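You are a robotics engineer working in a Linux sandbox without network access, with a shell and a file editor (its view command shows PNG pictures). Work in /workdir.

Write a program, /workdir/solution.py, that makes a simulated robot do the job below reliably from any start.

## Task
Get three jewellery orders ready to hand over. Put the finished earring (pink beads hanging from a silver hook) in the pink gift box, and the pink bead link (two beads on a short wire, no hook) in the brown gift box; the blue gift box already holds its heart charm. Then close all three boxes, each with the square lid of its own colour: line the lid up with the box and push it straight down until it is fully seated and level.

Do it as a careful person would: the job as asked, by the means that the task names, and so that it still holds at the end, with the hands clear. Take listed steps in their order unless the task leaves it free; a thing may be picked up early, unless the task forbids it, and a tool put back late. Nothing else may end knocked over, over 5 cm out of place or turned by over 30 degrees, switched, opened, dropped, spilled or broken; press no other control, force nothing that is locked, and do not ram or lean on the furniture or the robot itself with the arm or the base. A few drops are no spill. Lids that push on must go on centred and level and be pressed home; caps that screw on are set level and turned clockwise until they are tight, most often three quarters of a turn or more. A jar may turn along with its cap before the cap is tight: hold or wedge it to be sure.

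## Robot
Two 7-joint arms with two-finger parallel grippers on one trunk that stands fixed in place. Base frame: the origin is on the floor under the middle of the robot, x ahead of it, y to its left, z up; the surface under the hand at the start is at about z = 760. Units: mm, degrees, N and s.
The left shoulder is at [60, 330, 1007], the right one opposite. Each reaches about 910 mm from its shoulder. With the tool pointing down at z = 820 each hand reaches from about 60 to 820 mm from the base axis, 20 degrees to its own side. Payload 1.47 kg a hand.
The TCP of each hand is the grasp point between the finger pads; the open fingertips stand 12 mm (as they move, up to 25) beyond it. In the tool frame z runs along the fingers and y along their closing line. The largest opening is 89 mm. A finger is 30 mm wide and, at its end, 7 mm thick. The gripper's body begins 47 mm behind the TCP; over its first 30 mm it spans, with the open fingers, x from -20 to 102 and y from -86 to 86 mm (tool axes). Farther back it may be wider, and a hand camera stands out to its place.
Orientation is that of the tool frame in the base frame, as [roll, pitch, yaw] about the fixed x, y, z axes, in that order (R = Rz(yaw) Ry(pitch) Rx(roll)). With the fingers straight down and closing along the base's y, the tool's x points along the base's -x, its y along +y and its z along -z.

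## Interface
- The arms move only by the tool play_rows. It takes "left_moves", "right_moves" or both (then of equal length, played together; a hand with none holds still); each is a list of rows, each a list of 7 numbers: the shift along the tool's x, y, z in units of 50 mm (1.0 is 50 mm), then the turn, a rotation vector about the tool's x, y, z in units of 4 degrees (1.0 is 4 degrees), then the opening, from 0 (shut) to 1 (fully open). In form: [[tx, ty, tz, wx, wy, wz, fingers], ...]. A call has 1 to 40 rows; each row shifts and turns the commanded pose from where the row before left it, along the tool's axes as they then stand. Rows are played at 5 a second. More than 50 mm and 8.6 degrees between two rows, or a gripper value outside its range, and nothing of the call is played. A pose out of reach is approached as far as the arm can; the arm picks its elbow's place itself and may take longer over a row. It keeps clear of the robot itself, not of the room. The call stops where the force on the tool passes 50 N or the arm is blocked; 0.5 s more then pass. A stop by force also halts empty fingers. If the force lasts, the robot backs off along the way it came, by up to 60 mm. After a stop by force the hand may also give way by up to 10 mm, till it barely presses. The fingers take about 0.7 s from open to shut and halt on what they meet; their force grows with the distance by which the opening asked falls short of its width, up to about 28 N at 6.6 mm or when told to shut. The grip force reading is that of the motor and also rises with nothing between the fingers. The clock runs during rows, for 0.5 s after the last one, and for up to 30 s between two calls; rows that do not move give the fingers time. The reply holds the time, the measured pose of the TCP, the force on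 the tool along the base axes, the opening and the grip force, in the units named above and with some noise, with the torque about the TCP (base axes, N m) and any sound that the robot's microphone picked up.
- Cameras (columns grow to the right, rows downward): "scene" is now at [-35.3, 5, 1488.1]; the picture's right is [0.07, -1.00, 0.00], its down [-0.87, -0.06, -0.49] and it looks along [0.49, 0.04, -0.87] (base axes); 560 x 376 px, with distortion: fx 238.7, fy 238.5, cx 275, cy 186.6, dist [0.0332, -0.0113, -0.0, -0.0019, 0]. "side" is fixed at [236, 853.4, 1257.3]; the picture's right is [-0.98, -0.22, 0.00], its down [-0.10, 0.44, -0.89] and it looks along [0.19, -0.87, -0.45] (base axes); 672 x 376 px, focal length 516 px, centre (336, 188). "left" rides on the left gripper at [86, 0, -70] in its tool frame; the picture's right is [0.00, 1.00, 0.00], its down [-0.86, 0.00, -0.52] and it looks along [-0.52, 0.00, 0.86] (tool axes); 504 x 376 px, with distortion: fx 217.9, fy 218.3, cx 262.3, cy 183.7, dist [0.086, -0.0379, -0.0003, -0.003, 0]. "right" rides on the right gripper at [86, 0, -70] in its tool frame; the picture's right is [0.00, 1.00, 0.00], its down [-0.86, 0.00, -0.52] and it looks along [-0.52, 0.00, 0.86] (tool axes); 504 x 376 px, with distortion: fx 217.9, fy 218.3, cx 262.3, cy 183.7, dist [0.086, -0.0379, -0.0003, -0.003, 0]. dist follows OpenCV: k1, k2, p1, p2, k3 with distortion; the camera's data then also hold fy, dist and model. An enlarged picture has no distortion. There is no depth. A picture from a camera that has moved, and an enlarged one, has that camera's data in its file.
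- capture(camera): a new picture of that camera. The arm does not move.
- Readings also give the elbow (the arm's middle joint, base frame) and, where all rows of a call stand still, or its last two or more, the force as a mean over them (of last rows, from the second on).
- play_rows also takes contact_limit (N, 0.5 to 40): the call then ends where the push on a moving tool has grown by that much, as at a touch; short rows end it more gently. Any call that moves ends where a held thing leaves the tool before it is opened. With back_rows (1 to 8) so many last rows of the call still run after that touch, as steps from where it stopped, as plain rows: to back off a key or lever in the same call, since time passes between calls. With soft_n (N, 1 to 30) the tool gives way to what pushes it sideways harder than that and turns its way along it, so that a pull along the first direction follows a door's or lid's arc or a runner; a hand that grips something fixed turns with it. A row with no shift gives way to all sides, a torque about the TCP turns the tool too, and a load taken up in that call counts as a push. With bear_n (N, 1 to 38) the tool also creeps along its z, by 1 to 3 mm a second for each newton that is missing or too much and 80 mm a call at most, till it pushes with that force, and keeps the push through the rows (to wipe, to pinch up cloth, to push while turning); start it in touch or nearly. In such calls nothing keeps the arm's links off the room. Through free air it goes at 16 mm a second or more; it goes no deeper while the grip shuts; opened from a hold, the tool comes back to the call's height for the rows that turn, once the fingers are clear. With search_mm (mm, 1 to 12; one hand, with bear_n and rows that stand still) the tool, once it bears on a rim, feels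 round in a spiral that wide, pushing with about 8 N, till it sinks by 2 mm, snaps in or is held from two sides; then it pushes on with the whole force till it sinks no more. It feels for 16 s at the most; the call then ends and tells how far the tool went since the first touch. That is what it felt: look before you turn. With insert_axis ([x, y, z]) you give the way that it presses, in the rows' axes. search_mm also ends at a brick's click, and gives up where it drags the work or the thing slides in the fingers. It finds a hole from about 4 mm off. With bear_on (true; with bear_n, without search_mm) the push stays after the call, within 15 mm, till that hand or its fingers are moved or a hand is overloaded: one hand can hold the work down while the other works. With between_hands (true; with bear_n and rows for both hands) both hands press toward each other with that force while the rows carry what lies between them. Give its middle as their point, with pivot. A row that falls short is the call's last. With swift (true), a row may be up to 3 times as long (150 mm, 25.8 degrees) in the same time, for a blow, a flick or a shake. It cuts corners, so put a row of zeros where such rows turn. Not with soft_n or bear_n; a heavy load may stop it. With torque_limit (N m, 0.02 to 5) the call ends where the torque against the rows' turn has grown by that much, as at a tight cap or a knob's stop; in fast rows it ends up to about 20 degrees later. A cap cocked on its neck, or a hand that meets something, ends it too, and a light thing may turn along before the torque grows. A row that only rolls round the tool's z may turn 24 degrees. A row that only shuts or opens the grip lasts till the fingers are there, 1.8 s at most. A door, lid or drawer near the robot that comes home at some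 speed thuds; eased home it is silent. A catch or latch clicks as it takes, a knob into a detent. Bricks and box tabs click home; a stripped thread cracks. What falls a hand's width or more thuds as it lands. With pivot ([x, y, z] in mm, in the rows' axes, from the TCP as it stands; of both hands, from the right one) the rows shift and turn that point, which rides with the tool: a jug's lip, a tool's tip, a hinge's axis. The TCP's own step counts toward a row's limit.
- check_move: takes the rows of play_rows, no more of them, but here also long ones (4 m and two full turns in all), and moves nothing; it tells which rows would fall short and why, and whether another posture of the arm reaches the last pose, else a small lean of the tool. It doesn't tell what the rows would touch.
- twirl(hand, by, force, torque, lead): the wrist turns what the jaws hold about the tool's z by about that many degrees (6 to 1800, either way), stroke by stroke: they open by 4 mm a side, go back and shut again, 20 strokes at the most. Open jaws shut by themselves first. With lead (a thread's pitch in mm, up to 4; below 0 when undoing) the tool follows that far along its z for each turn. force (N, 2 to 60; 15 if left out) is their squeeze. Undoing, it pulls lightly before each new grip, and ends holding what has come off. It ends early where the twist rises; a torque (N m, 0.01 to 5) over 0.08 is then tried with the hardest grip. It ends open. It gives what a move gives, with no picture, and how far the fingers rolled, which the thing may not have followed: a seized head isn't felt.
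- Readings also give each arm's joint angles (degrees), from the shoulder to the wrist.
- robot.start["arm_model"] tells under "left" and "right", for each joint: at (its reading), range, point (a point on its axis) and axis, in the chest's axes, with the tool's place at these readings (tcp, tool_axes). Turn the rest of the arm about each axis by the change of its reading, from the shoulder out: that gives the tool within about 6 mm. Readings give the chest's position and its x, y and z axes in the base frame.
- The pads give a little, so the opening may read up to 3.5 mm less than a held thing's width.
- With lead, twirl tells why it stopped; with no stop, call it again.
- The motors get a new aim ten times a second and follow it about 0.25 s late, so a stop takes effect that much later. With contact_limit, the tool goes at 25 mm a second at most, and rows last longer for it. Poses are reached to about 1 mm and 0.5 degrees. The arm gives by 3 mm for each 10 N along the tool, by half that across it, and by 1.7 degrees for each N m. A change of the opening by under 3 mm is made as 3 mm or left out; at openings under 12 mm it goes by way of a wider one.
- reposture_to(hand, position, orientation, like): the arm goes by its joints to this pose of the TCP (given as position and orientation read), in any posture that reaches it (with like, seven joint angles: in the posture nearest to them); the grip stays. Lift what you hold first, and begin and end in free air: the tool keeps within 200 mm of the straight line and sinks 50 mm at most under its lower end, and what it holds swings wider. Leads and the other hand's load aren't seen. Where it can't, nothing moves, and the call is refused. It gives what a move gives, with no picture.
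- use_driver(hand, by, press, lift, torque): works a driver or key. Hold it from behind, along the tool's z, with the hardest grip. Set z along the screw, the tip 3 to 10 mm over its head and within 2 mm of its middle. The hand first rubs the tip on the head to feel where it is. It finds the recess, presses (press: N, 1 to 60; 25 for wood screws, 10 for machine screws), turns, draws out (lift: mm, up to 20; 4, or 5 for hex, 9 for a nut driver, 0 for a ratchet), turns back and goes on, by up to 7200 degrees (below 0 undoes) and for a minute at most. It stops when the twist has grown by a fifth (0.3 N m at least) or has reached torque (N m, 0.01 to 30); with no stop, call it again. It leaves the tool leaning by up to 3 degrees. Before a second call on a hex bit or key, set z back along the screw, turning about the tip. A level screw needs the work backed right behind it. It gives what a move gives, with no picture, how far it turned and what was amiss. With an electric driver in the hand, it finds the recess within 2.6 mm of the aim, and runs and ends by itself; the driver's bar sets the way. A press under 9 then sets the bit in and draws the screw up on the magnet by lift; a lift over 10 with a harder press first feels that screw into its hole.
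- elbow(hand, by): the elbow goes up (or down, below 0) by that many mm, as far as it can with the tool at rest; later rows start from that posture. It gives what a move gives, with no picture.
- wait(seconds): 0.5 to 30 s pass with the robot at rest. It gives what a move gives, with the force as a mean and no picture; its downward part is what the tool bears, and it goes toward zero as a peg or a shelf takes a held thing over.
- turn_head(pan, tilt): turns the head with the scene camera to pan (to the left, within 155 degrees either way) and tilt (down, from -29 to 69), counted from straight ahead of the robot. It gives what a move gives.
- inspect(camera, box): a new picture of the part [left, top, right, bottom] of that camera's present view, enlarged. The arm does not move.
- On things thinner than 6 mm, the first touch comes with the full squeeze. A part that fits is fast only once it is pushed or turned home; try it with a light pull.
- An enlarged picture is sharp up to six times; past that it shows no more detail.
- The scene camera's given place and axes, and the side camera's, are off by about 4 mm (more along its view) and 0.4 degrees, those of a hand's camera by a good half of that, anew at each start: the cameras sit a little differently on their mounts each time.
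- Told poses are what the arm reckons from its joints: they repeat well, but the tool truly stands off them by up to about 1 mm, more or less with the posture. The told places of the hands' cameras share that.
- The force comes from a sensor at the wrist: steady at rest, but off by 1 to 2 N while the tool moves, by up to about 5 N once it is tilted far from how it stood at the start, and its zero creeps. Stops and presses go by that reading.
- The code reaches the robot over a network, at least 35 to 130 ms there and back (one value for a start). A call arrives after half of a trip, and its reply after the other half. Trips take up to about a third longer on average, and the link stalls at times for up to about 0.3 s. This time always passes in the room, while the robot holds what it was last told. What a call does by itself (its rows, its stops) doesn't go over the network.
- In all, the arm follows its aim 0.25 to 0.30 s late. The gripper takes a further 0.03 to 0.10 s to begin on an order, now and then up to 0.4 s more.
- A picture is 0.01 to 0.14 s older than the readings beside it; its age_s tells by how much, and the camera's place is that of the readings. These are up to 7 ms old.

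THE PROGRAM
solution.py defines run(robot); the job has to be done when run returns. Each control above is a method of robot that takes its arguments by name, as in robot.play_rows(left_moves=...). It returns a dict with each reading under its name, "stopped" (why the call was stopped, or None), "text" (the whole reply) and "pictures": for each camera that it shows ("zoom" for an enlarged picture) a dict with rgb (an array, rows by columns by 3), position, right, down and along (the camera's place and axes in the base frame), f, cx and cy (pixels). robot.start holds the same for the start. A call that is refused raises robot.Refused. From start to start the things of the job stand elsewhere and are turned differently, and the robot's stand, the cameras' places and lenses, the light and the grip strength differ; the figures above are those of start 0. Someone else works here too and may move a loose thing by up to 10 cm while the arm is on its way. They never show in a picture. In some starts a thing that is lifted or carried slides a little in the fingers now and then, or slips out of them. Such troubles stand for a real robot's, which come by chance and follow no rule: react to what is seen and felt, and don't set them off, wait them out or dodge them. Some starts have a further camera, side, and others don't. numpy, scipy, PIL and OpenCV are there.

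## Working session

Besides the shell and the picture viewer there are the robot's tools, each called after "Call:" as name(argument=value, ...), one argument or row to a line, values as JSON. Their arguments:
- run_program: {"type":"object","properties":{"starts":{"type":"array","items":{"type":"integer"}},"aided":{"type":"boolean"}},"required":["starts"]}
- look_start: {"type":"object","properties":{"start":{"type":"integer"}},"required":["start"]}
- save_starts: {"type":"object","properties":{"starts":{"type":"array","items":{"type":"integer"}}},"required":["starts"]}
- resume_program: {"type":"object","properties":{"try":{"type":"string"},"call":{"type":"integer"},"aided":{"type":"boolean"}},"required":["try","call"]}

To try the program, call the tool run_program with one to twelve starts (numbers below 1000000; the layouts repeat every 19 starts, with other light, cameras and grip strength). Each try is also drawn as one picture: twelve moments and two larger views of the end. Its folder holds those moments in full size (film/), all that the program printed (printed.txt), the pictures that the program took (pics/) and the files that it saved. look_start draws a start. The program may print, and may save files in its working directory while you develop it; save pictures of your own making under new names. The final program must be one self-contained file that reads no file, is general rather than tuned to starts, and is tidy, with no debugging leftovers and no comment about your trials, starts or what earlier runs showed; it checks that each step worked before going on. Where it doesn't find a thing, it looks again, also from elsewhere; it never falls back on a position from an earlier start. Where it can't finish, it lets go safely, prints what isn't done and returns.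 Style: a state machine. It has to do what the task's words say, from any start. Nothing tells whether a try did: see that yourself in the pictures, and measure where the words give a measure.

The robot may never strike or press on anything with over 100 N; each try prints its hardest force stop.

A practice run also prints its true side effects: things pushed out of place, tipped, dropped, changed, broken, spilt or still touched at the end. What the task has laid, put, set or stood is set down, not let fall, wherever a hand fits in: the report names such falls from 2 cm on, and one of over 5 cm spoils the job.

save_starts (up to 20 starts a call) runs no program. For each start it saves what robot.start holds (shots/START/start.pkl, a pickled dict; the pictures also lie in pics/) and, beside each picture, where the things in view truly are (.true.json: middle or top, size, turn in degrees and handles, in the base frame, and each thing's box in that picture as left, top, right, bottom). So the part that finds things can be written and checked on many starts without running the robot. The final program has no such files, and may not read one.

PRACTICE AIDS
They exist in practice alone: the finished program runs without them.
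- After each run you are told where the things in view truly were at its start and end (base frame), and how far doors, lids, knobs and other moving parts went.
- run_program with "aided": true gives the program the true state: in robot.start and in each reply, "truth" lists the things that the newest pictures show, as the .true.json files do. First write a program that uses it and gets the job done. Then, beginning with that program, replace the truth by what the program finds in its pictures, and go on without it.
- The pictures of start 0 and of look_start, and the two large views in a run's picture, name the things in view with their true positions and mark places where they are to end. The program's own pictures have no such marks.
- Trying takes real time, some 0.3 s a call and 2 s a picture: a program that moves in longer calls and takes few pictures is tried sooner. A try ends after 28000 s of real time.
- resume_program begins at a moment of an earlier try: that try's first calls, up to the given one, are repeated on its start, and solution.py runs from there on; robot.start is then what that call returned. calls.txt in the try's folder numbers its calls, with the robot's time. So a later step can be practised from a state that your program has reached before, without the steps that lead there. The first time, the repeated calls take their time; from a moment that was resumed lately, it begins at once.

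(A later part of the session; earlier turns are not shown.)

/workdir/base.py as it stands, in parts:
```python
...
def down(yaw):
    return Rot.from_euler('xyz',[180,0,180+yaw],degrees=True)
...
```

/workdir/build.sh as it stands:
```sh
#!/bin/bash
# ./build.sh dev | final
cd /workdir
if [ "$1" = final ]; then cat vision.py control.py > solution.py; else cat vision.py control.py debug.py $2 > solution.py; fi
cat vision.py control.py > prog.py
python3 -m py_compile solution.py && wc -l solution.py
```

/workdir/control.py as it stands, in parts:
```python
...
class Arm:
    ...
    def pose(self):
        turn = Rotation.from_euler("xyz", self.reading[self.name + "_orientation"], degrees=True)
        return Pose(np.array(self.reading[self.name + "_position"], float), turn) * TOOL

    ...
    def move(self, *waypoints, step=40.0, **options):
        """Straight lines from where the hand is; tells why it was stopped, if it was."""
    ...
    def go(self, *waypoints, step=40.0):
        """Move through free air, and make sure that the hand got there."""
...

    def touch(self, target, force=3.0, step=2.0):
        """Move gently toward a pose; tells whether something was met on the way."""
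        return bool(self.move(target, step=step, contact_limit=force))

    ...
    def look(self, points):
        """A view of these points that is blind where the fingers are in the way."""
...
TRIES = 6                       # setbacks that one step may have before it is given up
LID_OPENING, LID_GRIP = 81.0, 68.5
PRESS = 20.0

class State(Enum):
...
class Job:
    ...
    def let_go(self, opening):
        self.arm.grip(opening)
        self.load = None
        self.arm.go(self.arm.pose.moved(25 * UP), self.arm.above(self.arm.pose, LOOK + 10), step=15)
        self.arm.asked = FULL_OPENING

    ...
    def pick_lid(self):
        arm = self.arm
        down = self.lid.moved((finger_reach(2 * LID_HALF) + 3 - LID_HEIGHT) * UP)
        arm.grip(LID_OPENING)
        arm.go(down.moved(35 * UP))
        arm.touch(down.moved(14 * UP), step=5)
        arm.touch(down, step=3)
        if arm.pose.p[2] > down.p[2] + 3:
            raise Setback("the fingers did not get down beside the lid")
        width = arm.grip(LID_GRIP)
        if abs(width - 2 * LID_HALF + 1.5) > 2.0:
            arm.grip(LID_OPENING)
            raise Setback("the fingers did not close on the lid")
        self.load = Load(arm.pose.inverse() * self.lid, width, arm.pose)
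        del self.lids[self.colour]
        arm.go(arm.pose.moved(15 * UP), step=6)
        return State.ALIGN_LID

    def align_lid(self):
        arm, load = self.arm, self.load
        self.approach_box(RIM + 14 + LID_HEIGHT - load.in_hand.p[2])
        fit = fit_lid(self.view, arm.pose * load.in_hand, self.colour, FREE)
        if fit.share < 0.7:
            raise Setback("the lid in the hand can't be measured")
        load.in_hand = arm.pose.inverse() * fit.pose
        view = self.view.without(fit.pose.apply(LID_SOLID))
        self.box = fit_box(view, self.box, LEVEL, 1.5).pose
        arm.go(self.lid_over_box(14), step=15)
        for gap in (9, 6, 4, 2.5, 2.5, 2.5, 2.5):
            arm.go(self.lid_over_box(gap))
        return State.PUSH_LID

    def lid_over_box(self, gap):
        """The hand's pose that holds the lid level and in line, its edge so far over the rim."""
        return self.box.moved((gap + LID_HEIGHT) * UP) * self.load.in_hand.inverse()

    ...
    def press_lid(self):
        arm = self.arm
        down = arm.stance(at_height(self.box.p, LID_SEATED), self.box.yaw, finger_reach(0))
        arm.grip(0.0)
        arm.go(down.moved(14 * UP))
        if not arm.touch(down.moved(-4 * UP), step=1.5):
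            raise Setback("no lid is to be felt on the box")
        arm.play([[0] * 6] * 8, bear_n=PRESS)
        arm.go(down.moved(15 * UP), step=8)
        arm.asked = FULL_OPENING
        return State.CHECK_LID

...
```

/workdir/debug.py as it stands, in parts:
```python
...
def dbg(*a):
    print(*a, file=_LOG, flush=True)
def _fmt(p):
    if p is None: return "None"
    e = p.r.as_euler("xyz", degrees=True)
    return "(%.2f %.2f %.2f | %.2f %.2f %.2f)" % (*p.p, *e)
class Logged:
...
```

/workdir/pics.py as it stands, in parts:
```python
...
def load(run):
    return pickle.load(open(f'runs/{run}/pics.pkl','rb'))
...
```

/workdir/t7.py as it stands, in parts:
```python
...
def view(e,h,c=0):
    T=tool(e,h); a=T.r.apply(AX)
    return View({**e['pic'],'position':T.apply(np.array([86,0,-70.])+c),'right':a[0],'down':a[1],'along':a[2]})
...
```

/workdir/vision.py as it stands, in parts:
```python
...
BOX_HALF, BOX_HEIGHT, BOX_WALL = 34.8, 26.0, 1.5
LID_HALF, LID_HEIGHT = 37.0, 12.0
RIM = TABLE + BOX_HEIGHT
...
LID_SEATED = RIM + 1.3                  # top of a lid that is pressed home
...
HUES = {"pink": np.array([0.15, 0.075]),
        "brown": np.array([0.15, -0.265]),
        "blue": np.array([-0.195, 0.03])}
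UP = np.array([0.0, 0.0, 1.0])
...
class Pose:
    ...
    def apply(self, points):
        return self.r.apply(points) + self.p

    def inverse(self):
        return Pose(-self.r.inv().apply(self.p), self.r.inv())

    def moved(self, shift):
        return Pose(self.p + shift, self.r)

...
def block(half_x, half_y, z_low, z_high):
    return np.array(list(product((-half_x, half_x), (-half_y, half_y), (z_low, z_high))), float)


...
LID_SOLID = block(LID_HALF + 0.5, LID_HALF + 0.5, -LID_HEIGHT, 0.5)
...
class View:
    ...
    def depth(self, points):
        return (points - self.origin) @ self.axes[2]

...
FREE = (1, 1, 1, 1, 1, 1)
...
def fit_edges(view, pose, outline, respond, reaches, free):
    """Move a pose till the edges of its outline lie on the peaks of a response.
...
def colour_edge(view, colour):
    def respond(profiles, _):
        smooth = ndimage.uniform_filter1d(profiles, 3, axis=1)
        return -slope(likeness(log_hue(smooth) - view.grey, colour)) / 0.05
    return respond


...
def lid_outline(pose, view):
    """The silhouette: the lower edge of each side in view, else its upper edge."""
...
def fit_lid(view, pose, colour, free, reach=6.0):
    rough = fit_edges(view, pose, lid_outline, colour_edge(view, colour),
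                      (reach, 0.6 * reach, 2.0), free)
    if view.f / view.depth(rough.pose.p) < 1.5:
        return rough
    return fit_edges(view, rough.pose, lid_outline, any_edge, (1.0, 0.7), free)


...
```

```bash
cd /workdir && cat vision.py
```

```text
"""Pack two pieces of jewellery into their gift boxes and close three boxes.

The head camera surveys the bench, the hand cameras measure each thing just
before it is touched, and a state machine checks every step before the next.
Units are mm, degrees, N and s; places are in the robot's base frame.
"""
from dataclasses import dataclass
from enum import Enum, auto
from itertools import product

import cv2
import numpy as np
from scipy import ndimage
from scipy.spatial.transform import Rotation

# ------------------------------------------------------------------ the things
TABLE = 760.0
BOX_HALF, BOX_HEIGHT, BOX_WALL = 34.8, 26.0, 1.5
LID_HALF, LID_HEIGHT = 37.0, 12.0
RIM = TABLE + BOX_HEIGHT
LID_LYING = TABLE + LID_HEIGHT          # top of a lid that lies on the bench
LID_SEATED = RIM + 1.3                  # top of a lid that is pressed home
BEAD_RADIUS = 3.0
# Hue of the card as (log red/green, log blue/green), relative to the grey bench.
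HUES = {"pink": np.array([0.15, 0.075]),
        "brown": np.array([0.15, -0.265]),
        "blue": np.array([-0.195, 0.03])}
UP = np.array([0.0, 0.0, 1.0])
SIDES = [np.array(n, float) for n in ((1, 0, 0), (0, 1, 0), (-1, 0, 0), (0, -1, 0))]


def unit(v):
    return v / np.linalg.norm(v, axis=-1, keepdims=True)


def heading(yaw):
    return np.array([np.cos(np.radians(yaw)), np.sin(np.radians(yaw)), 0.0])


def wrap(angle, period=360.0):
    return (angle + period / 2) % period - period / 2


def at_height(point, z):
    return np.array([point[0], point[1], z], float)


def apart(a, b):
    return float(np.hypot(a[0] - b[0], a[1] - b[1]))


@dataclass
class Pose:
    """A frame. For a box or a lid it sits in the middle of the top."""
    p: np.ndarray
    r: Rotation

    @staticmethod
    def level(point, yaw):
        return Pose(np.array(point, float), Rotation.from_euler("z", yaw, degrees=True))

    def __mul__(self, other):
        return Pose(self.apply(other.p), self.r * other.r)

    def apply(self, points):
        return self.r.apply(points) + self.p

    def inverse(self):
        return Pose(-self.r.inv().apply(self.p), self.r.inv())

    def moved(self, shift):
        return Pose(self.p + shift, self.r)

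    @property
    def yaw(self):
        x = self.r.apply([1.0, 0, 0])
        return float(np.degrees(np.arctan2(x[1], x[0])))

    @property
    def tilt(self):
        return float(np.degrees(np.arccos(min(1.0, abs(self.r.apply(UP)[2])))))


def block(half_x, half_y, z_low, z_high):
    return np.array(list(product((-half_x, half_x), (-half_y, half_y), (z_low, z_high))), float)


def patch(half_x, y_from, y_to):
    """Points that cover a rectangle, about one for each square millimetre."""
    return np.array(list(product(np.arange(0.5 - half_x, half_x),
                                 np.arange(y_from + 0.5, y_to), [0.0])))


def outside(square, half, points):
    """How far points lie outside a square; below zero within it."""
    return np.abs(square.inverse().apply(points)[..., :2]).max(-1) - half


BOX_SOLID = block(BOX_HALF + 1, BOX_HALF + 1, -BOX_HEIGHT, 0.5)
LID_SOLID = block(LID_HALF + 0.5, LID_HALF + 0.5, -LID_HEIGHT, 0.5)


# -------------------------------------------------------------------- pictures
def log_hue(rgb):
    logs = np.log(rgb + 4.0)
    return np.stack([logs[..., 0] - logs[..., 1], logs[..., 2] - logs[..., 1]], -1)


def log_light(rgb):
    return np.log(rgb.mean(-1) + 4.0)


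def likeness(hue, colour):
    """From 0 to 1: how much a hue looks like the card of this colour."""
    size = np.linalg.norm(HUES[colour])
    axis = HUES[colour] / size
    along = hue @ axis / size
    across = np.abs(hue @ np.array([-axis[1], axis[0]])) / size
    return (np.clip(along, 0, 1) * np.clip(2.0 - across / 0.35, 0, 1)
            * np.clip(3.5 - along, 0, 1)).astype(np.float32)


def told_camera(picture):
    axes = np.column_stack([picture["right"], picture["down"], picture["along"]])
    return Pose(np.array(picture["position"], float), Rotation.from_matrix(axes))


class View:
    """A picture without distortion, together with its camera."""

    def __init__(self, picture, camera=None):
        camera = camera or told_camera(picture)
        self.rgb = picture["rgb"].astype(np.float32)
        self.origin, self.axes = camera.p, camera.r.as_matrix().T
        self.f = picture["f"]
        self.centre = np.array([picture["cx"], picture["cy"]]) - 0.5
        self.clear = self.rgb.max(-1) > 0
        self._grey = None

    @staticmethod
    def stitched(pictures):
        """One wide view out of several enlargements from the same camera pose."""
        f = pictures[0]["f"]
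        boxes = [(np.array([[0, 0], p["rgb"].shape[1::-1]]) - [p["cx"], p["cy"]]) * f / p["f"]
                 for p in pictures]
        low, high = np.min(boxes, (0, 1)), np.max(boxes, (0, 1))
        size = tuple(int(n) for n in high - low)
        total = np.zeros(size[::-1] + (4,), np.float32)
        for p, box in zip(pictures, boxes):
            scale = f / p["f"]
            to_wide = np.column_stack([scale * np.eye(2), box[0] - low + (scale - 1) / 2])
            inside = np.pad(np.ones(np.subtract(p["rgb"].shape[:2], 4), np.uint8), 2)
            weight = cv2.distanceTransform(inside, cv2.DIST_L1, 3)[..., None]
            total += cv2.warpAffine(np.dstack([p["rgb"] * weight, weight]), to_wide, size)
        rgb = total[..., :3] / np.maximum(total[..., 3:], 1e-6)
        return View({**pictures[0], "rgb": rgb, "cx": -low[0], "cy": -low[1]})

    def depth(self, points):
        return (points - self.origin) @ self.axes[2]

    def project(self, points):
        local = (points - self.origin) @ self.axes.T
        return self.f * local[..., :2] / np.maximum(local[..., 2:], 1e-3) + self.centre

    def sample(self, pixels):
        return cv2.remap(self.rgb, pixels.astype(np.float32), None, cv2.INTER_LINEAR,
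                         borderMode=cv2.BORDER_REPLICATE)

    def shows(self, pixels):
        col, row = np.moveaxis(np.round(np.clip(pixels, -1, 1e5)).astype(int), -1, 0)
        rows, cols = self.clear.shape
        inside = (col >= 0) & (col < cols) & (row >= 0) & (row < rows)
        return inside & self.clear[np.clip(row, 0, rows - 1), np.clip(col, 0, cols - 1)]

    def without(self, *solids):
        """The same view, blind where these convex solids stand in the way."""
        view = object.__new__(View)
        mask = self.clear.astype(np.uint8)
        for corners in solids:
            outline = np.clip(self.project(corners), -1e4, 1e4).astype(np.int32)
            cv2.fillConvexPoly(mask, cv2.convexHull(outline), 0)
        view.__dict__.update(self.__dict__, clear=mask > 0)
        return view

    @property
    def grey(self):
        """The hue of the bare bench: the commonest one among the light pixels."""
        if self._grey is None:
            smooth = cv2.blur(self.rgb, (5, 5))[::4, ::4][self.clear[::4, ::4]]
            hues = log_hue(smooth[smooth.mean(-1) > 0.6 * np.median(smooth)])
            grey = np.median(hues, 0)
            for radius in (0.1, 0.05, 0.05):
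                near = hues[np.linalg.norm(hues - grey, axis=1) < radius]
                grey = np.median(near, 0) if len(near) else grey
            self._grey = grey
        return self._grey


class Plan:
    """A view redrawn as seen from above, true to scale at one height."""

    def __init__(self, view, low, high, z, step):
        self.low, self.z, self.step = np.array(low[:2], float), z, step
        x, y = np.meshgrid(np.arange(low[0], high[0], step),
                           np.arange(low[1], high[1], step), indexing="ij")
        points = np.dstack([x, y, np.full_like(x, z)])
        pixels = view.project(points)
        pixels_per_cell = step * view.f / max(view.depth(points.mean((0, 1))), 50.0)
        source = cv2.GaussianBlur(view.rgb, (0, 0), max(0.3, 0.35 * pixels_per_cell))
        self.rgb = cv2.remap(source, pixels.astype(np.float32), None, cv2.INTER_LINEAR,
                             borderMode=cv2.BORDER_REPLICATE)
        self.seen = view.shows(pixels)
        self.hue = log_hue(self.rgb) - view.grey.astype(np.float32)
        self.light = log_light(self.rgb)

    @staticmethod
    def around(view, point, radius, z, step):
        return Plan(view, point - radius, point + radius, z, step)

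    def points(self, cells):
        xy = self.low + np.asarray(cells) * self.step
        return np.concatenate([xy, np.full(xy.shape[:-1] + (1,), self.z)], -1)

    def background(self, layer, width):
        """The local median of a layer over about this width."""
        skip = max(1, round(width / self.step / 9))
        filled = np.where(self.seen, layer, np.median(layer[self.seen]) if self.seen.any() else 0)
        small = cv2.resize(filled.astype(np.float32), None, fx=1 / skip, fy=1 / skip,
                           interpolation=cv2.INTER_AREA)
        small = ndimage.median_filter(small, 9, mode="nearest")
        return cv2.resize(small, layer.shape[::-1], interpolation=cv2.INTER_LINEAR)

    def local_hue(self, width):
        return self.hue - np.dstack([self.background(self.hue[..., i], width) for i in (0, 1)])

    def squares(self, layer, bands, turn, least, most):
        """Best places for a square pattern: bands of (from, to, weight) round its middle."""
        reach = int(1.42 * bands[-1][1] / self.step) + 1
        x, y = np.mgrid[-reach:reach + 1, -reach:reach + 1] * self.step
        layer = np.where(self.seen, layer, 0).astype(np.float32)
        yaws, scores = np.arange(0, 90, turn), []
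        for yaw in yaws:
            c, s, _ = heading(yaw)
            out = np.maximum(np.abs(c * x + s * y), np.abs(c * y - s * x))
            masks = [np.clip((np.minimum(out - a, b - out)) / self.step + 0.5, 0, 1)
                     for a, b, _ in bands]
            kernel = sum(band[2] * m / m.sum() for band, m in zip(bands, masks))
            scores.append(cv2.filter2D(layer, -1, kernel.astype(np.float32),
                                       borderType=cv2.BORDER_CONSTANT))
        best, which = np.max(scores, 0), np.argmax(scores, 0)
        peaks = np.argwhere((best == ndimage.maximum_filter(best, int(30 / self.step)))
                            & (best > least))
        peaks = sorted(map(tuple, peaks), key=lambda cell: -best[cell])[:most]
        return [Pose.level(self.points(cell), yaws[which[cell]]) for cell in peaks]


# ---------------------------------------------------------------- edge fitting
FLAT = (1, 1, 0, 0, 0, 1)       # which of x, y, z and the three turns a fit may change
LEVEL = (1, 1, 1, 0, 0, 1)
FREE = (1, 1, 1, 1, 1, 1)
SHIFT = (1, 1, 1, 0, 0, 0)
PROFILE_STEP = 0.5              # pixels between the samples across an edge


@dataclass
class Fit:
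    pose: Pose
    share: float = 0.0          # of the visible outline, the part that matches
    length: float = 0.0         # the length that matches


def slope(profiles):
    return ndimage.gaussian_filter1d(profiles, 1.0 / PROFILE_STEP, axis=1, order=1,
                                     mode="nearest") / PROFILE_STEP


def fit_edges(view, pose, outline, respond, reaches, free):
    """Move a pose till the edges of its outline lie on the peaks of a response.

    outline(pose, view) lists (start, end, outward) in the thing's own frame;
    respond(profiles, pixels per mm) rates the samples across those edges.
    """
    fit, free = Fit(pose), np.array(free, bool)
    for reach in reaches:
        body, runs, outs = [], [], []
        for start, end, outward in outline(pose, view):
            count = max(2, int(np.linalg.norm(end - start) / 1.5))
            body += list(np.linspace(start, end, count + 2)[1:-1])
            runs += [unit(end - start)] * count
            outs += [outward] * count
        body = np.array(body)
        points = pose.apply(body)
        pixels = view.project(points)
        run = unit(view.project(points + pose.r.apply(runs)) - pixels)
        out = view.project(points + pose.r.apply(outs)) - pixels
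        normal = run[:, ::-1] * [1, -1]
        across = (out * normal).sum(1)
        normal *= np.where(across < 0, -1, 1)[:, None]
        scale = view.f / max(np.median(view.depth(points)), 20.0)
        keep = view.shows(pixels - 2 * normal) & view.shows(pixels + 2 * normal)
        if keep.sum() < 8:
            return Fit(pose)
        body, pixels, normal, run = body[keep], pixels[keep], normal[keep], run[keep]
        span, margin = max(reach * scale, 1.5), 1.5 * scale + 3
        offsets = np.arange(-(span + margin), span + margin, PROFILE_STEP)
        lines = pixels[:, None] + offsets[:, None] * normal[:, None]
        profiles = np.mean([view.sample(lines + k * max(0.5 * scale, 1) * run[:, None])
                            for k in (-1, -0.5, 0, 0.5, 1)], 0)
        response = respond(profiles, np.abs(across[keep]))
        peak = np.argmax(np.where(np.abs(offsets) <= span, response, -np.inf), 1)
        before, top, after = (response[np.arange(len(peak)), peak + k] for k in (-1, 0, 1))
        found = (top > 1) & (top >= before) & (top >= after)
        fine = 0.5 * (after - before) / np.maximum(2 * top - before - after, 1e-6)
        targets = pixels + (offsets[peak] + PROFILE_STEP * np.clip(fine, -1, 1))[:, None] * normal
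        tolerance = max(0.2 * reach * scale, 0.5)
        for widen in (4, 2, 1, 1):
            points = pose.apply(body)
            pixels = view.project(points)
            misses = ((targets - pixels) * normal).sum(1)
            by_shift = np.stack([((view.project(points + 0.1 * e) - pixels) * normal).sum(1) * 10
                                 for e in np.eye(3)], 1)
            jacobian = np.hstack([by_shift, np.cross(points - pose.p, by_shift) / 40])[:, free]
            weighted = jacobian.T * found / (1 + (misses / (widen * tolerance)) ** 2) ** 2
            change = np.zeros(6)
            change[free] = np.linalg.solve(
                weighted @ jacobian + 0.01 * scale ** 2 * np.eye(free.sum()), weighted @ misses)
            pose = Pose(pose.p + change[:3], Rotation.from_rotvec(change[3:] / 40) * pose.r)
        good = found & (np.abs(misses) < max(0.35 * scale, 0.9))
        fit = Fit(pose, good.mean(), 1.5 * good.sum())
    return fit


def any_edge(profiles, _):
    return np.linalg.norm(slope(profiles), axis=2) / (0.012 * profiles.mean((1, 2))[:, None] + 0.3)


def dark_edge(profiles, _):
    return slope(profiles.mean(2)) / 5.0


def colour_edge(view, colour):
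    def respond(profiles, _):
        smooth = ndimage.uniform_filter1d(profiles, 3, axis=1)
        return -slope(likeness(log_hue(smooth) - view.grey, colour)) / 0.05
    return respond


def light_line(profiles, scales):
    """Response to a box's rim: two edges a wall apart, mostly with the lighter part between."""
    rise = slope(log_light(profiles))
    half = np.maximum(0.5 * BOX_WALL * scales, 1.0)[:, None] / PROFILE_STEP
    rows, cols = np.indices(rise.shape).astype(float)
    inner = ndimage.map_coordinates(rise, [rows, cols - half], order=1, mode="nearest")
    outer = -ndimage.map_coordinates(rise, [rows, cols + half], order=1, mode="nearest")
    return sum(np.tanh(np.maximum(edge, -0.25 * edge) / 0.12) for edge in (inner, outer)) / 0.1


def faces_camera(pose, view, normal, half):
    return (pose.inverse().apply(view.origin) @ normal) > half


def rim_outline(pose, view):
    half = BOX_HALF - BOX_WALL / 2
    return [(half * n - (half - 1) * np.cross(UP, n), half * n + (half - 1) * np.cross(UP, n), n)
            for n in SIDES]


def lid_outline(pose, view):
    """The silhouette: the lower edge of each side in view, else its upper edge."""
    edges = []
    shown = [faces_camera(pose, view, n, LID_HALF) for n in SIDES]
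    for i, n in enumerate(SIDES):
        along = SIDES[(i + 1) % 4]
        middle = LID_HALF * n - LID_HEIGHT * UP * shown[i]
        edges.append((middle - (LID_HALF - 1) * along, middle + (LID_HALF - 1) * along, n))
        if shown[i] != shown[(i + 1) % 4]:
            corner = LID_HALF * (n + along)
            edges.append((corner, corner - LID_HEIGHT * UP, along if shown[i] else n))
    return edges


def fit_box(view, pose, free, reach=5.0):
    rough = fit_edges(view, pose, rim_outline, light_line, (reach, 0.6 * reach), FLAT)
    return fit_edges(view, rough.pose, rim_outline, light_line, (2.5, 1.5, 0.8), free)


def fit_lid(view, pose, colour, free, reach=6.0):
    rough = fit_edges(view, pose, lid_outline, colour_edge(view, colour),
                      (reach, 0.6 * reach, 2.0), free)
    if view.f / view.depth(rough.pose.p) < 1.5:
        return rough
    return fit_edges(view, rough.pose, lid_outline, any_edge, (1.0, 0.7), free)


# -------------------------------------------------------------- boxes and lids
def colours_at(view, points):
    """How much these points look like each colour of card; None if they are not in view."""
    pixels = view.project(points)
    pixels = pixels[view.shows(pixels)]
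    if len(pixels) < 20:
        return None
    hue = log_hue(view.sample(pixels[None])[0]) - view.grey
    return {colour: float(likeness(hue, colour).mean()) for colour in HUES}


def find_boxes(view, low, high, free=FLAT):
    """The open boxes in a part of the bench, the clearest first, as (colour, pose).

    The colour is None where the view shows none of the outer walls.
    """
    plan = Plan(view, low, high, RIM, 1.25)
    detail = np.clip(plan.light - cv2.GaussianBlur(plan.light, (0, 0), 2.5), -0.05, 0.05) / 0.05
    bands = ((29.5, 32.5, -0.7), (33.0, 35.5, 1.0), (36.0, 38.5, -0.3))
    ranked = []
    for guess in plan.squares(detail, bands, 3, 0.25, 8):
        fit = fit_box(view, guess, free, 3.5)
        box, eye = fit.pose, view.origin[2] - RIM
        if fit.share < 0.6 or fit.length < 120 or abs(box.p[2] - RIM) > 4:
            continue
        spots = [BOX_HALF * n + a * np.cross(UP, n) - d * UP for n in SIDES
                 if faces_camera(box, view, n, BOX_HALF + 0.2 * eye)
                 for a in np.linspace(-30, 30, 21) for d in (7, 11, 15, 19)]
        walls = colours_at(view, box.apply(spots)) if spots else None
        if walls is None:
            ranked.append((fit.share, None, box))
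        elif max(walls.values()) > 0.3:
            ranked.append((fit.share + max(walls.values()), max(walls, key=walls.get), box))
    return [entry[1:] for entry in sorted(ranked, key=lambda entry: -entry[0])]


def find_lid(view, colour, low, high, z=LID_LYING, free=FLAT):
    """The best fit of this colour's lid in a part of the bench, or None."""
    plan = Plan(view, low, high, z, 2.0)
    bands = ((-9.0, 35.0, 1.0), (40.0, 48.0, -0.5))
    fits = [fit_lid(view, guess, colour, free)
            for guess in plan.squares(likeness(plan.hue, colour), bands, 5, 0.5, 3)]
    fits = [fit for fit in fits if fit.share > 0.53 and fit.length > 150]
    return max(fits, key=lambda fit: fit.share, default=None)


# ------------------------------------------------------------------- jewellery
@dataclass
class Jewel:
    """A pair of beads. Its x axis runs along the wire, toward the hook if there is one."""
    pose: Pose
    score: float
    wire: np.ndarray            # points of the bare wire that hangs on the beads

    @property
    def kind(self):
        return "earring" if len(self.wire) > 25 else "link"


def disc(radius):
    size = 2 * int(round(radius)) + 1
    return cv2.getStructuringElement(cv2.MORPH_ELLIPSE, (size, size))


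def attached_wire(view, centre):
    """Thin dark or glinting lines that run on from the beads, beyond their own loops."""
    plan = Plan.around(view, centre, 40, TABLE + 1.5, 0.5)
    light = cv2.GaussianBlur(plan.light, (0, 0), 0.7)
    dark = cv2.morphologyEx(light, cv2.MORPH_BLACKHAT, disc(4))
    points = plan.points(np.moveaxis(np.indices(dark.shape), 0, -1))
    out = np.linalg.norm(points[..., :2] - centre[:2], axis=2)
    thin = plan.seen & (dark > max(0.09, 3.5 * np.median(dark)))
    labels, _ = ndimage.label(cv2.dilate(thin.astype(np.uint8), disc(2)) | (out < 7))
    return points[thin & (labels == labels[80, 80]) & (out > 12.5)]


def find_jewels(view, low, high, step, least):
    """Pairs of pink beads in a part of the bench, the likeliest first."""
    plan = Plan(view, low, high, TABLE + BEAD_RADIUS, step)
    hue = cv2.GaussianBlur(plan.hue, (0, 0), 0.8 / step)
    magenta = np.minimum(hue.sum(2), 3 * hue[..., 1] + 0.35)
    spots = cv2.morphologyEx(magenta, cv2.MORPH_TOPHAT, disc(6 / step))
    pink = np.clip(np.minimum(spots, magenta + 0.1) / 0.25, 0, 1) * plan.seen
    pink *= (hue[..., 0] < 0.45) & (plan.light > np.median(plan.light[plan.seen]) - 1.1)
    not_bare = np.clip(np.abs(hue - np.median(hue[plan.seen], 0)).max(2) / 0.06 - 0.5, 0, 1)
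    reach = int(16 / step)
    x, y = np.mgrid[-reach:reach + 1, -reach:reach + 1] * step

    def mean(layer, weights):
        return cv2.filter2D(layer.astype(np.float32), -1, weights / weights.sum())

    yaws, scores = np.arange(0, 180, 15), []
    for yaw in yaws:
        c, s, _ = heading(yaw)
        along, across = c * x + s * y, c * y - s * x
        one, other = (mean(pink, np.exp(-((along - at) ** 2 + across ** 2) / 4.5))
                      for at in (-3.7, 3.7))
        out = np.hypot(np.maximum(np.abs(along) - 4, 0), across)
        around = mean(pink, np.exp(-(out - 7.5) ** 2 / 2))
        scores.append(np.sqrt(np.maximum(one * other, 0)) - around)
    best = np.max(scores, 0) - 0.6 * mean(not_bare, np.exp(-(np.hypot(x, y) - 12) ** 2 / 8))
    peaks = np.argwhere((best == ndimage.maximum_filter(best, int(16 / step))) & (best > least))
    jewels = []
    for cell in sorted(map(tuple, peaks), key=lambda cell: -best[cell])[:8]:
        turns = np.array([score[cell] for score in scores])
        yaw = np.degrees(np.angle(turns @ np.exp(2j * np.radians(yaws)))) / 2
        centre = plan.points(cell)
        wire = attached_wire(view, centre)
        if ((wire - centre) @ heading(yaw)).sum() < 0:
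            yaw += 180
        jewels.append(Jewel(Pose.level(centre, yaw), float(best[cell]), wire))
    return jewels


class Clutter:
    """A map of what lies on the bench: 1 on solid things, a little on wires and edges."""

    def __init__(self, view, low, high, step):
        plan = self.plan = Plan(view, low, high, TABLE + 2, step)
        light = cv2.GaussianBlur(plan.light, (0, 0), 1.0)
        coloured = np.abs(cv2.GaussianBlur(plan.hue, (0, 0), 1.5)).max(2) > 0.12
        dark = light < np.percentile(light[plan.seen], 70) - 0.8
        solid = cv2.morphologyEx((coloured | dark).astype(np.uint8), cv2.MORPH_OPEN, disc(3))
        lines = np.hypot(*np.gradient(light)) > 0.035
        self.layer = np.maximum(solid, 0.15 * lines) * plan.seen

    def at(self, points):
        cells = (points[..., :2] - self.plan.low) / self.plan.step
        return ndimage.map_coordinates(self.layer, np.moveaxis(cells, -1, 0), order=1)
```

```bash
cd /workdir && cat debug.py exp_head.py lg.py lp.py pics.py; ls
```

```text
# ---- development wrapper (not part of the final program)
import pickle, time, sys
_LOG = open("log.txt", "w")
_PICS = []
TRIES = 2
def dbg(*a):
    print(*a, file=_LOG, flush=True)
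def _fmt(p):
    if p is None: return "None"
    e = p.r.as_euler("xyz", degrees=True)
    return "(%.2f %.2f %.2f | %.2f %.2f %.2f)" % (*p.p, *e)
class Logged:
    def __init__(s, robot):
        s.r = robot; s.start = robot.start; s.Refused = robot.Refused; s.truth = {}
    def __getattr__(s, name):
        f = getattr(s.r, name)
        def call(**kw):
            r = f(**kw)
            if name in ("play_rows", "reposture_to", "wait"):
                h = kw.get("hand") or ("left" if "left_moves" in kw else "right")
                rows = kw.get(h + "_moves", [])
                o = {k: v for k, v in kw.items() if k not in (h + "_moves", "position", "orientation", "like", "hand")}
                e = r[h + "_orientation"]
                dbg("   %6.1f %s %s n=%d %s pos=%s rpy=%s F=%s T=%s op=%s/%s j7=%s %s" % (r["clock"], name[:4], h[0], len(rows), o or "", r[h + "_position"],
                    [round(wrap(e[0] - 180), 1), e[1], round(wrap(e[2] - 180), 1)], r[h + "_force"], r[h + "_torque"], r[h + "_opening"], r[h + "_grasp_force"], r[h + "_joint angles"][6], (r["stopped"] or "")[:90]))
            return r
        return call
def _wrap_state(name):
    f = getattr(Job, name)
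    def g(self):
        dbg("==", name, self.todo[:1])
        t = time.process_time()
        try:
            return f(self)
        except Setback as e:
            dbg("!! setback", e); raise
        finally:
            if name == "survey":
                dbg("   boxes", {c: _fmt(p) for c, p in self.boxes.items()}, "lids", {c: _fmt(p) for c, p in self.lids.items()})
                dbg("   leads", [(j.pose.p[:2].round().tolist(), round(j.score, 2), len(j.wire)) for j in self.leads])
            if name in ("find_jewel", "pick_jewel") and self.jewel: dbg("   jewel", _fmt(self.jewel.pose), round(self.jewel.score, 2), len(self.jewel.wire))
            if name in ("align_lid", "put_jewel"): dbg("   box", _fmt(self.box), "in_hand", self.load and _fmt(self.load.in_hand))
            if name == "find_lid": dbg("   lid", _fmt(self.lid))
    setattr(Job, name, g)
for _s in State:
    _wrap_state(_s.name.lower())
def _wrap_fit(name):
    f = globals()[name]
    def g(view, *a, **k):
        r = f(view, *a, **k)
        if sys._getframe(1).f_code.co_name not in ("find_boxes", "find_lid", "<listcomp>"):
            dbg("   ", name, _fmt(r.pose), "share %.2f len %.0f" % (r.share, r.length))
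        return r
    globals()[name] = g
_wrap_fit("fit_lid"); _wrap_fit("fit_box")
_pic = Arm.picture_of
def _picture_of(self, points):
    v = _pic(self, points)
    fr = sys._getframe(1); names = []
    while fr and len(names) < 6:
        names.append(fr.f_code.co_name); fr = fr.f_back
    _PICS.append(dict(rgb=v.rgb.astype(np.uint8), origin=v.origin, axes=v.axes, f=v.f, centre=v.centre, hand=self.pose.p, quat=self.pose.r.as_quat(), opening=self.opening, names=names, arm=self.name, clock=self.reading.get("clock")))
    dbg("    pic", len(_PICS) - 1, names[:3])
    return v
Arm.picture_of = _picture_of
_cal = Arm.calibrate
def _calibrate(self):
    _cal(self); dbg("    mount", self.name, self.calibrated, self.mount.p.round(2))
Arm.calibrate = _calibrate
_plan = Job.plan_grasp
def _plan_grasp(self):
    r = _plan(self); dbg("    grasp", (self.jewel.pose.inverse().apply(r[0])).round(1), "turn", round(wrap(r[1] - self.jewel.pose.yaw, 180)), "opening", r[2]); return r
Job.plan_grasp = _plan_grasp
_fj = find_jewels
def find_jewels(view, low, high, step, least):
    r = _fj(view, low, high, step, min(least, 0.2))
    if step < 1: dbg("    jewels", [(j.pose.p[:2].round(1).tolist(), round(j.pose.yaw), round(j.score, 2), len(j.wire)) for j in r[:4]])
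    return [j for j in r if j.score > least]
def run(robot):
    try:
        Job(Logged(robot)).run()
    finally:
        pickle.dump(_PICS, open("pics.pkl", "wb"))

_lob = Job.lid_over_box
def _lid_over_box(self, gap):
    r = _lob(self, gap); dbg("    gap", round(gap, 1), "target", _fmt(r), "now off", _fmt(r.inverse() * self.arm.pose)); return r
Job.lid_over_box = _lid_over_box
_sb = Job.sight_box
def _sight_box(self, p, radius):
    r = _sb(self, p, radius); dbg("    sight_box", radius, _fmt(r)); return r
Job.sight_box = _sight_box


def resumed(robot, mounts):
    r = Logged(robot)
    st = dict(robot.start); st["pictures"] = {h: robot.capture(camera=h)["pictures"][h] for h in ("left", "right")}
    r.start = st
    job = Job(r)
    for arm in job.arms:
        if arm.name in mounts:
            arm.mount = Pose(np.array(mounts[arm.name]), arm.mount.r); arm.calibrated = True
        arm.asked = arm.opening
    return job
def run(robot):
    try:
        experiment(robot)
    finally:
        pickle.dump(_PICS, open("pics.pkl", "wb"))
import sys,re
# lg.py run from_regex [nth] [count]
run,pat=sys.argv[1:3]; nth=int(sys.argv[3]) if len(sys.argv)>3 else 0; n=int(sys.argv[4]) if len(sys.argv)>4 else 40
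L=open(f'runs/{run}/log.txt').read().split('\n')
i=[k for k,l in enumerate(L) if re.search(pat,l)][nth]
for l in L[i:i+n]:
    l=re.sub(r'\s+',' ',l).replace(', ',',').replace('contact_limit','cl').replace(' play','')
    l=re.sub(r' j7=\S+','',l); l=re.sub(r'stopped in row (\d+) \(\w+ hand\): the force on the tool changed.*',r'TOUCH\1',l)
    if l.startswith(' pic') and '-p' not in sys.argv: continue
    print(l[:200])
import sys,re,numpy as np
# compact view of lid pushes
for run in sys.argv[1:]:
    L=open(f'runs/{run}/log.txt').read().split('\n'); on=False
    for l in L:
        if 'in_hand' in l and 'None' not in l: last=l
        if l.startswith('== push_lid'): on=True; print('\n'+run,l,last.strip()); continue
        if l.startswith('== check_lid') or l.startswith('== recover'): on=False
        if 'fit_lid' in l and not on and prev.strip().startswith('pic') and 'check_lid' in prev: print('\n',l)
        prev=l
        if on:
            if 'gap' in l: print(l.strip())
            m=re.search(r'pos=\[(.*?)\].*F=\[(.*?)\] T=\[(.*?)\] op=(\S+)/',l)
            if m:
                p,F,T=[np.array(eval(m.group(i))) for i in (1,2,3)]
                if F[2]>1.5 or 'stopped' in l: print(f"z{p[2]} F{F[2]} c({-T[1]/max(F[2],1)*1e3:.0f},{T[0]/max(F[2],1)*1e3:.0f}) w{m.group(4)}",end='; ')
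import pickle,numpy as np,cv2,sys
from mont import mont
from prog import *
def load(run):
    return pickle.load(open(f'runs/{run}/pics.pkl','rb'))
def view_of(p):
    return View(dict(rgb=p['rgb'],f=p['f'],cx=p['centre'][0]+.5,cy=p['centre'][1]+.5),Pose(p['origin'],Rotation.from_matrix(p['axes'].T)))
def hand_of(p): return Pose(p['hand'],Rotation.from_quat(p['quat']))
if __name__=='__main__':
    ims=[]
    for a in sys.argv[3:]:
        if 'start' in a: P=load(a); run=a; continue
        im=P[int(a)]['rgb'][...,::-1].copy(); cv2.putText(im,f"{run[-7:]} {a}",(5,20),0,.6,(0,0,255),2); ims.append(im)
    mont(ims,int(sys.argv[1]),'view/a.png',float(sys.argv[2]))
__pycache__
base.py
build.sh
control.py
data.py
debug.py
e.py
exp1.py
exp_head.py
jewel_truth.pkl
layouts.pkl
lg.py
lp.py
mont.py
pics
pics.py
prog.py
runs
shots
solution.py
start0
t10.py
t11.py
t12.py
t13.py
t2.py
t3.py
t4.py
t5.py
t6.py
t7.py
t8.py
t9.py
t_survey.py
tools_truth.py
view
vision.py
```

```bash
cd /workdir && cat exp1.py; ls runs; cat runs/009_start0/log.txt | cut -c1-220 | tail -30; python3 - <<'E'
import json,glob
f=sorted(glob.glob('shots/0/pics/*scene*.true.json'))[0]
d=json.load(open(f))
print(json.dumps(d)[:2500])
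E
```

```text
def experiment(robot):
    job = resumed(robot, {"right": [-88.33, 1.17, 70.96]}); arm = job.arms[1]
    lid = Pose.level([429.45, -323.25, 773.0], -68.54)
    def snap():
        arm.look(lid.apply(LID_SOLID)); arm.look(lid.apply(block(12, 12, -12, 0) + [-30, 33, 0]))
    snap()
    for w in (75.0, 74.3, 73.6, 73.0, 72.3, 71.0, 68.5, 65):
        arm.grip(81); arm.grip(w); arm.play([[0] * 6] * 3); dbg("asked", w)
        if w in (73.6, 72.3, 68.5): snap()
    arm.grip(81)
002_start0
003_start0
004_start0
005_start1
005_start10
005_start2
005_start3
005_start4
005_start5
005_start6
005_start7
005_start8
005_start9
006_start11
006_start12
006_start13
006_start14
006_start15
006_start16
006_start17
006_start18
006_start19
007_start0
008_start0
008_start3
009_start0
    109.2 play r n=2  pos=[429.4, -323.1, 781.3] rpy=[-0.2, 0.0, -68.6] F=[0.1, -0.1, 0.4] T=[0.01, 0.02, 0.01] op=74.5/1.6 j7=-123.9 
    110.4 play r n=3  pos=[429.4, -323.1, 781.3] rpy=[-0.2, 0.0, -68.6] F=[0.1, -0.1, 0.4] T=[0.0, 0.02, 0.01] op=74.5/1.4 j7=-123.9 
asked 73.6
    pic 2 ['look', 'snap', 'experiment']
    pic 3 ['look', 'snap', 'experiment']
    111.7 play r n=2  pos=[429.4, -323.1, 781.3] rpy=[-0.2, 0.0, -68.6] F=[0.0, -0.1, 0.2] T=[0.02, 0.01, 0.01] op=81.2/0.1 j7=-123.9 
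    113.4 play r n=2  pos=[429.5, -323.1, 781.4] rpy=[-0.1, 0.0, -68.6] F=[0.1, 0.2, -0.1] T=[-0.02, 0.02, 0.01] op=73.9/0.7 j7=-123.9 stopped in row 2 (right hand): the held thing left the tool; the commanded pose is no
    114.6 play r n=3  pos=[429.4, -323.3, 781.4] rpy=[-0.1, 0.0, -68.6] F=[-0.2, -0.2, 0.1] T=[0.02, -0.02, 0.02] op=73.9/1.1 j7=-123.9 
asked 73.0
    115.8 play r n=2  pos=[429.4, -323.3, 781.4] rpy=[-0.1, 0.0, -68.6] F=[0.0, 0.0, 0.2] T=[0.0, 0.02, 0.01] op=80.9/0.1 j7=-123.9 
    117.5 play r n=2  pos=[429.5, -323.5, 781.2] rpy=[-0.2, 0.0, -68.6] F=[0.0, 0.1, -0.1] T=[-0.01, 0.03, 0.01] op=73.7/2.3 j7=-124.0 stopped in row 2 (right hand): the held thing left the tool; the commanded pose is no
    119.2 play r n=3  pos=[429.6, -323.5, 781.6] rpy=[-0.1, 0.0, -68.6] F=[0.1, 0.2, 0.1] T=[-0.03, 0.03, 0.0] op=73.1/2.6 j7=-123.8 
asked 72.3
    pic 4 ['look', 'snap', 'experiment']
    pic 5 ['look', 'snap', 'experiment']
    120.5 play r n=2  pos=[429.6, -323.5, 781.6] rpy=[-0.1, 0.0, -68.6] F=[0.0, 0.2, 0.0] T=[-0.04, 0.02, 0.0] op=80.9/0.1 j7=-123.8 
    121.7 play r n=2  pos=[429.7, -323.6, 781.8] rpy=[-0.2, 0.0, -68.6] F=[0.0, 0.0, 0.9] T=[0.0, -0.01, 0.01] op=72.8/4.6 j7=-123.8 
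    122.9 play r n=3  pos=[429.7, -323.6, 781.8] rpy=[-0.2, 0.0, -68.6] F=[0.2, -0.1, 0.9] T=[0.01, -0.01, 0.0] op=72.8/4.8 j7=-123.8 
asked 71.0
    124.0 play r n=2  pos=[429.8, -323.7, 780.6] rpy=[-0.2, 0.0, -68.6] F=[0.0, -0.2, -0.1] T=[0.03, 0.0, 0.01] op=80.9/0.0 j7=-124.2 
    125.2 play r n=2  pos=[430.0, -323.7, 781.0] rpy=[-0.2, 0.0, -68.6] F=[0.3, -0.2, 0.4] T=[0.02, 0.03, 0.0] op=72.5/12.7 j7=-124.1 
    126.3 play r n=3  pos=[430.0, -323.7, 781.0] rpy=[-0.2, 0.0, -68.6] F=[0.3, -0.4, 0.6] T=[0.02, 0.04, 0.01] op=72.5/12.8 j7=-124.1 
asked 68.5
    pic 6 ['look', 'snap', 'experiment']
    pic 7 ['look', 'snap', 'experiment']
    127.6 play r n=2  pos=[430.0, -323.7, 781.0] rpy=[-0.2, 0.0, -68.6] F=[0.3, -0.1, 0.0] T=[0.0, 0.04, 0.01] op=80.9/0.2 j7=-124.1 
    129.3 play r n=2  pos=[429.9, -323.7, 781.8] rpy=[-0.2, 0.0, -68.6] F=[-0.1, 0.4, 3.0] T=[-0.1, 0.01, 0.01] op=70.8/24.4 j7=-123.7 
    130.5 play r n=3  pos=[430.1, -323.7, 781.8] rpy=[-0.2, 0.1, -68.6] F=[-0.4, -0.1, 4.0] T=[0.0, 0.06, 0.0] op=70.8/24.2 j7=-123.7 
asked 65
    132.1 play r n=2  pos=[430.0, -323.8, 781.8] rpy=[-0.2, 0.1, -68.6] F=[0.3, 0.3, 0.1] T=[-0.05, 0.06, 0.0] op=81.2/0.0 j7=-123.6 
{"time_s": 0.0, "things": [{"name": "gift box", "centre": [344.0, -22.0, 773.0], "size": [70.0, 70.0, 26.0], "yaw": -69.0, "tilt": 0, "foot_top_z": [760.0, 786.0], "box": [278, 180, 305, 206]}, {"name": "gift box", "centre": [488.0, -68.0, 773.0], "size": [70.0, 70.0, 26.0], "yaw": 152.0, "tilt": 0, "foot_top_z": [760.0, 786.0], "box": [292, 146, 318, 172]}, {"name": "gift box lid", "centre": [429.0, -323.0, 766.0], "size": [74.0, 74.0, 12.0], "yaw": 111.0, "tilt": 0, "foot_top_z": [760.0, 772.0], "box": [362, 166, 393, 191]}, {"name": "gift box lid", "centre": [345.0, -160.0, 766.0], "size": [74.0, 74.0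, 12.0], "yaw": 160.0, "tilt": 0, "foot_top_z": [760.0, 772.0], "box": [318, 183, 346, 210]}, {"name": "gift box lid", "centre": [360.0, 162.0, 766.0], "size": [74.0, 74.0, 12.0], "yaw": 70.0, "tilt": 0, "foot_top_z": [760.0, 772.0], "box": [223, 173, 252, 199]}, {"name": "gift box", "centre": [480.0, 160.0, 773.0], "size": [70.0, 70.0, 26.0], "yaw": -90.0, "tilt": 0, "foot_top_z": [760.0, 786.0], "box": [231, 146, 254, 167]}, {"name": "heart charm", "centre": [489.0, 160.0, 762.0], "size": [15.0, 17.0, 1.0], "yaw": -90.0, "tilt": 0, "foot_top_z": [761.0, 763.0]}, {"name": "bead drop", "centre": [529.0, -296.0, 763.0], "moves": "turns", "axis": [-0.08, -0.03, 1.0], "pivot": [521.0, -295.0, 762.0], "now": -60.6, "shut_open": [-125.0, 125.0]}, {"name": "sorting dish", "centre": [650.0, -150.0, 772.0], "size": [80.0, 78.0, 23.0], "yaw": -90.0, "tilt": 0, "foot_top_z": [760.0, 783.0], "box": [317, 118, 337, 134]}, {"name": "round-nose pliers handle", "centre": [582.0, -5.0, 766.0], "moves": "turns", "axis": [0.0, 0.0, 1.0], "pivot": [597.0, 25.0, 766.0], "now": -0.0, "shut_open": [0.0, 15.0], "box": [273, 133, 304, 145]}, {"name": "round-nose pliers", "centre": [607.0, -2.0, 766.0], "size": [129.0, 33.0, 12.0], "yaw": -90.0, "tilt": 0, "foot_top_z": [760.0, 772.0], "box": [274, 131, 305, 137]}, {"name": "steel bangle", "centre": [700.0, -235.0, 762.0], "size": [68.0, 68.0, 6.0], "yaw": -90.0, "tilt": 0, "foot_top_z": [759.0, 765.0], "box": [338, 115, 355, 127]}, {"name": "brass bangle", "centre": [670.0, -320.0, 762.0], "size": [68.0, 68.0, 6.0], "yaw": -90.0, "tilt": 0, "foot_top_z": [759.0, 765.0], "box": [360, 121, 377, 134]}, {"name": "sponge", "centre": [630.0, -430.0, 776.0], "corners": [[679.0, -408.0, 763.0], [591.0, -393.0, 763.0], [581.0, -452.0, 777.0], [669.0, -467.0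, 789.0]], "top_z": 792.0, "box": [389, 121, 410, 147]}, {"name": "sorting dish", "c
```

```bash
cd /workdir && python3 - <<'E'
import re
v=open('vision.py').read()
v=v.replace("BOX_HALF, BOX_HEIGHT, BOX_WALL = 34.8, 26.0, 1.5","BOX_HALF, BOX_HEIGHT, BOX_WALL = 35.0, 26.0, 1.5")
v=v.replace("LID_HALF, LID_HEIGHT = 37.0, 12.0","LID_HALF, LID_HEIGHT = 37.25, 12.0")
v=v.replace('''def lid_outline(pose, view):
    """The silhouette: the lower edge of each side in view, else its upper edge."""''','''def lid_outline(pose, view, width):
    """The silhouette: the lower edge of each side in view, else its upper edge."""''')
v=v.replace('''            edges.append((corner, corner - LID_HEIGHT * UP, along if shown[i] else n))
    return edges''','''            edges.append((corner, corner - LID_HEIGHT * UP, along if shown[i] else n))
    return np.array(edges) * [1, width / (2 * LID_HALF), 1]''')
v=v.replace('''def fit_lid(view, pose, colour, free, reach=6.0):
    rough = fit_edges(view, pose, lid_outline, colour_edge(view, colour),
                      (reach, 0.6 * reach, 2.0), free)
    if view.f / view.depth(rough.pose.p) < 1.5:
        return rough
    return fit_edges(view, rough.pose, lid_outline, any_edge, (1.0, 0.7), free)''','''def fit_lid(view, pose, colour, free, width=2 * LID_HALF):
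    """Fit a lid; between the fingers it is narrower than it is long."""
    outline = partial(lid_outline, width=width)
    rough = fit_edges(view, pose, outline, colour_edge(view, colour), (6.0, 3.6, 2.0), free)
    if view.f / view.depth(rough.pose.p) < 1.5:
        return rough
    return fit_edges(view, rough.pose, outline, any_edge, (1.0, 0.7), free)''')
v=v.replace("from itertools import product","from functools import partial\nfrom itertools import product")
open('vision.py','w').write(v)

c=open('control.py').read()
c=c.replace("LID_OPENING, LID_GRIP = 81.0, 68.5","LID_OPENING, LID_GRIP = 81.0, 73.0")
c=c.replace('''    def touch(self, target, force''','''    def settle(self, target):
        """Come down on a pose, again if need be, till the hand stands exactly over it."""
        corners = block(LID_HALF, LID_HALF, -20, -20)
        for _ in range(6):
            self.go(target.moved(5 * UP), target, step=2.5)
            if np.abs((target.inverse() * self.pose).apply(corners) - corners)[:, :2].max() < 0.3:
                return

    def touch(self, target, force''')
c=c.replace("self.colour, FREE)\n        if fit.share < 0.7:","self.colour, FREE, arm.opening)\n        if fit.share < 0.7:")
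c=c.replace('''        for gap in (9, 6, 4, 2.5, 2.5, 2.5, 2.5):
            arm.go(self.lid_over_box(gap))
''','''        arm.settle(self.lid_over_box(2.5))
''')
c=c.replace("abs(width - 2 * LID_HALF + 1.5) > 2.0","abs(width - 2 * LID_HALF + 1.0) > 2.0")
c=c.replace("        arm.go(down.moved(15 * UP), step=8)\n        arm.asked","        arm.move(down.moved(15 * UP), step=8)\n        arm.asked")
c=c.replace("PRESS = 20.0","PRESS = 12.0")
open('control.py','w').write(c)
E
cat > exp2.py <<'E'

# lids only, stepwise push
GRIPS = {"pink": 73.3, "brown": 72.3, "blue": 72.8}
_pl = Job.pick_lid
def pick_lid(self):
    global LID_GRIP
    LID_GRIP = GRIPS[self.colour]
    return _pl(self)
Job.pick_lid = pick_lid
def push_lid(self):
    arm = self.arm
    dbg("== push_lid", self.colour)
    seated = self.lid_over_box(LID_SEATED - RIM - LID_HEIGHT)
    F0 = arm.reading[arm.name + "_force"][2]
    prof = []
    for k in range(14):
        arm.move(arm.pose.moved(-1.2 * UP))
        e = (seated.inverse() * arm.pose)
        F = arm.reading[arm.name + "_force"][2] - F0
        prof.append("%.1f:%.1f(%.1f,%.1f)" % (e.p[2], F, e.p[0], e.p[1]))
        if F > 6 or e.p[2] < 1.0:
            break
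    held = arm.pose * self.load.in_hand
    v = arm.look(held.apply(1.2 * LID_SOLID))
    f = fit_lid(v, held, self.colour, FREE, arm.opening)
    dbg("PROF", self.colour, "w", self.load.width, arm.opening, "hand", _fmt(self.load.in_hand), " ".join(prof), "lid/box", _fmt(self.box.inverse() * f.pose), round(f.share, 2))
    self.let_go(LID_OPENING - 2)
    return State.PRESS_LID
Job.push_lid = push_lid
def run(robot):
    global TRIES
    TRIES = 1
    try:
        job = Job(Logged(robot)); job.todo = list(HUES); job.run()
    finally:
        pickle.dump(_PICS, open("pics.pkl", "wb"))
E
./build.sh dev exp2.py
```

```text
1279 solution.py
```

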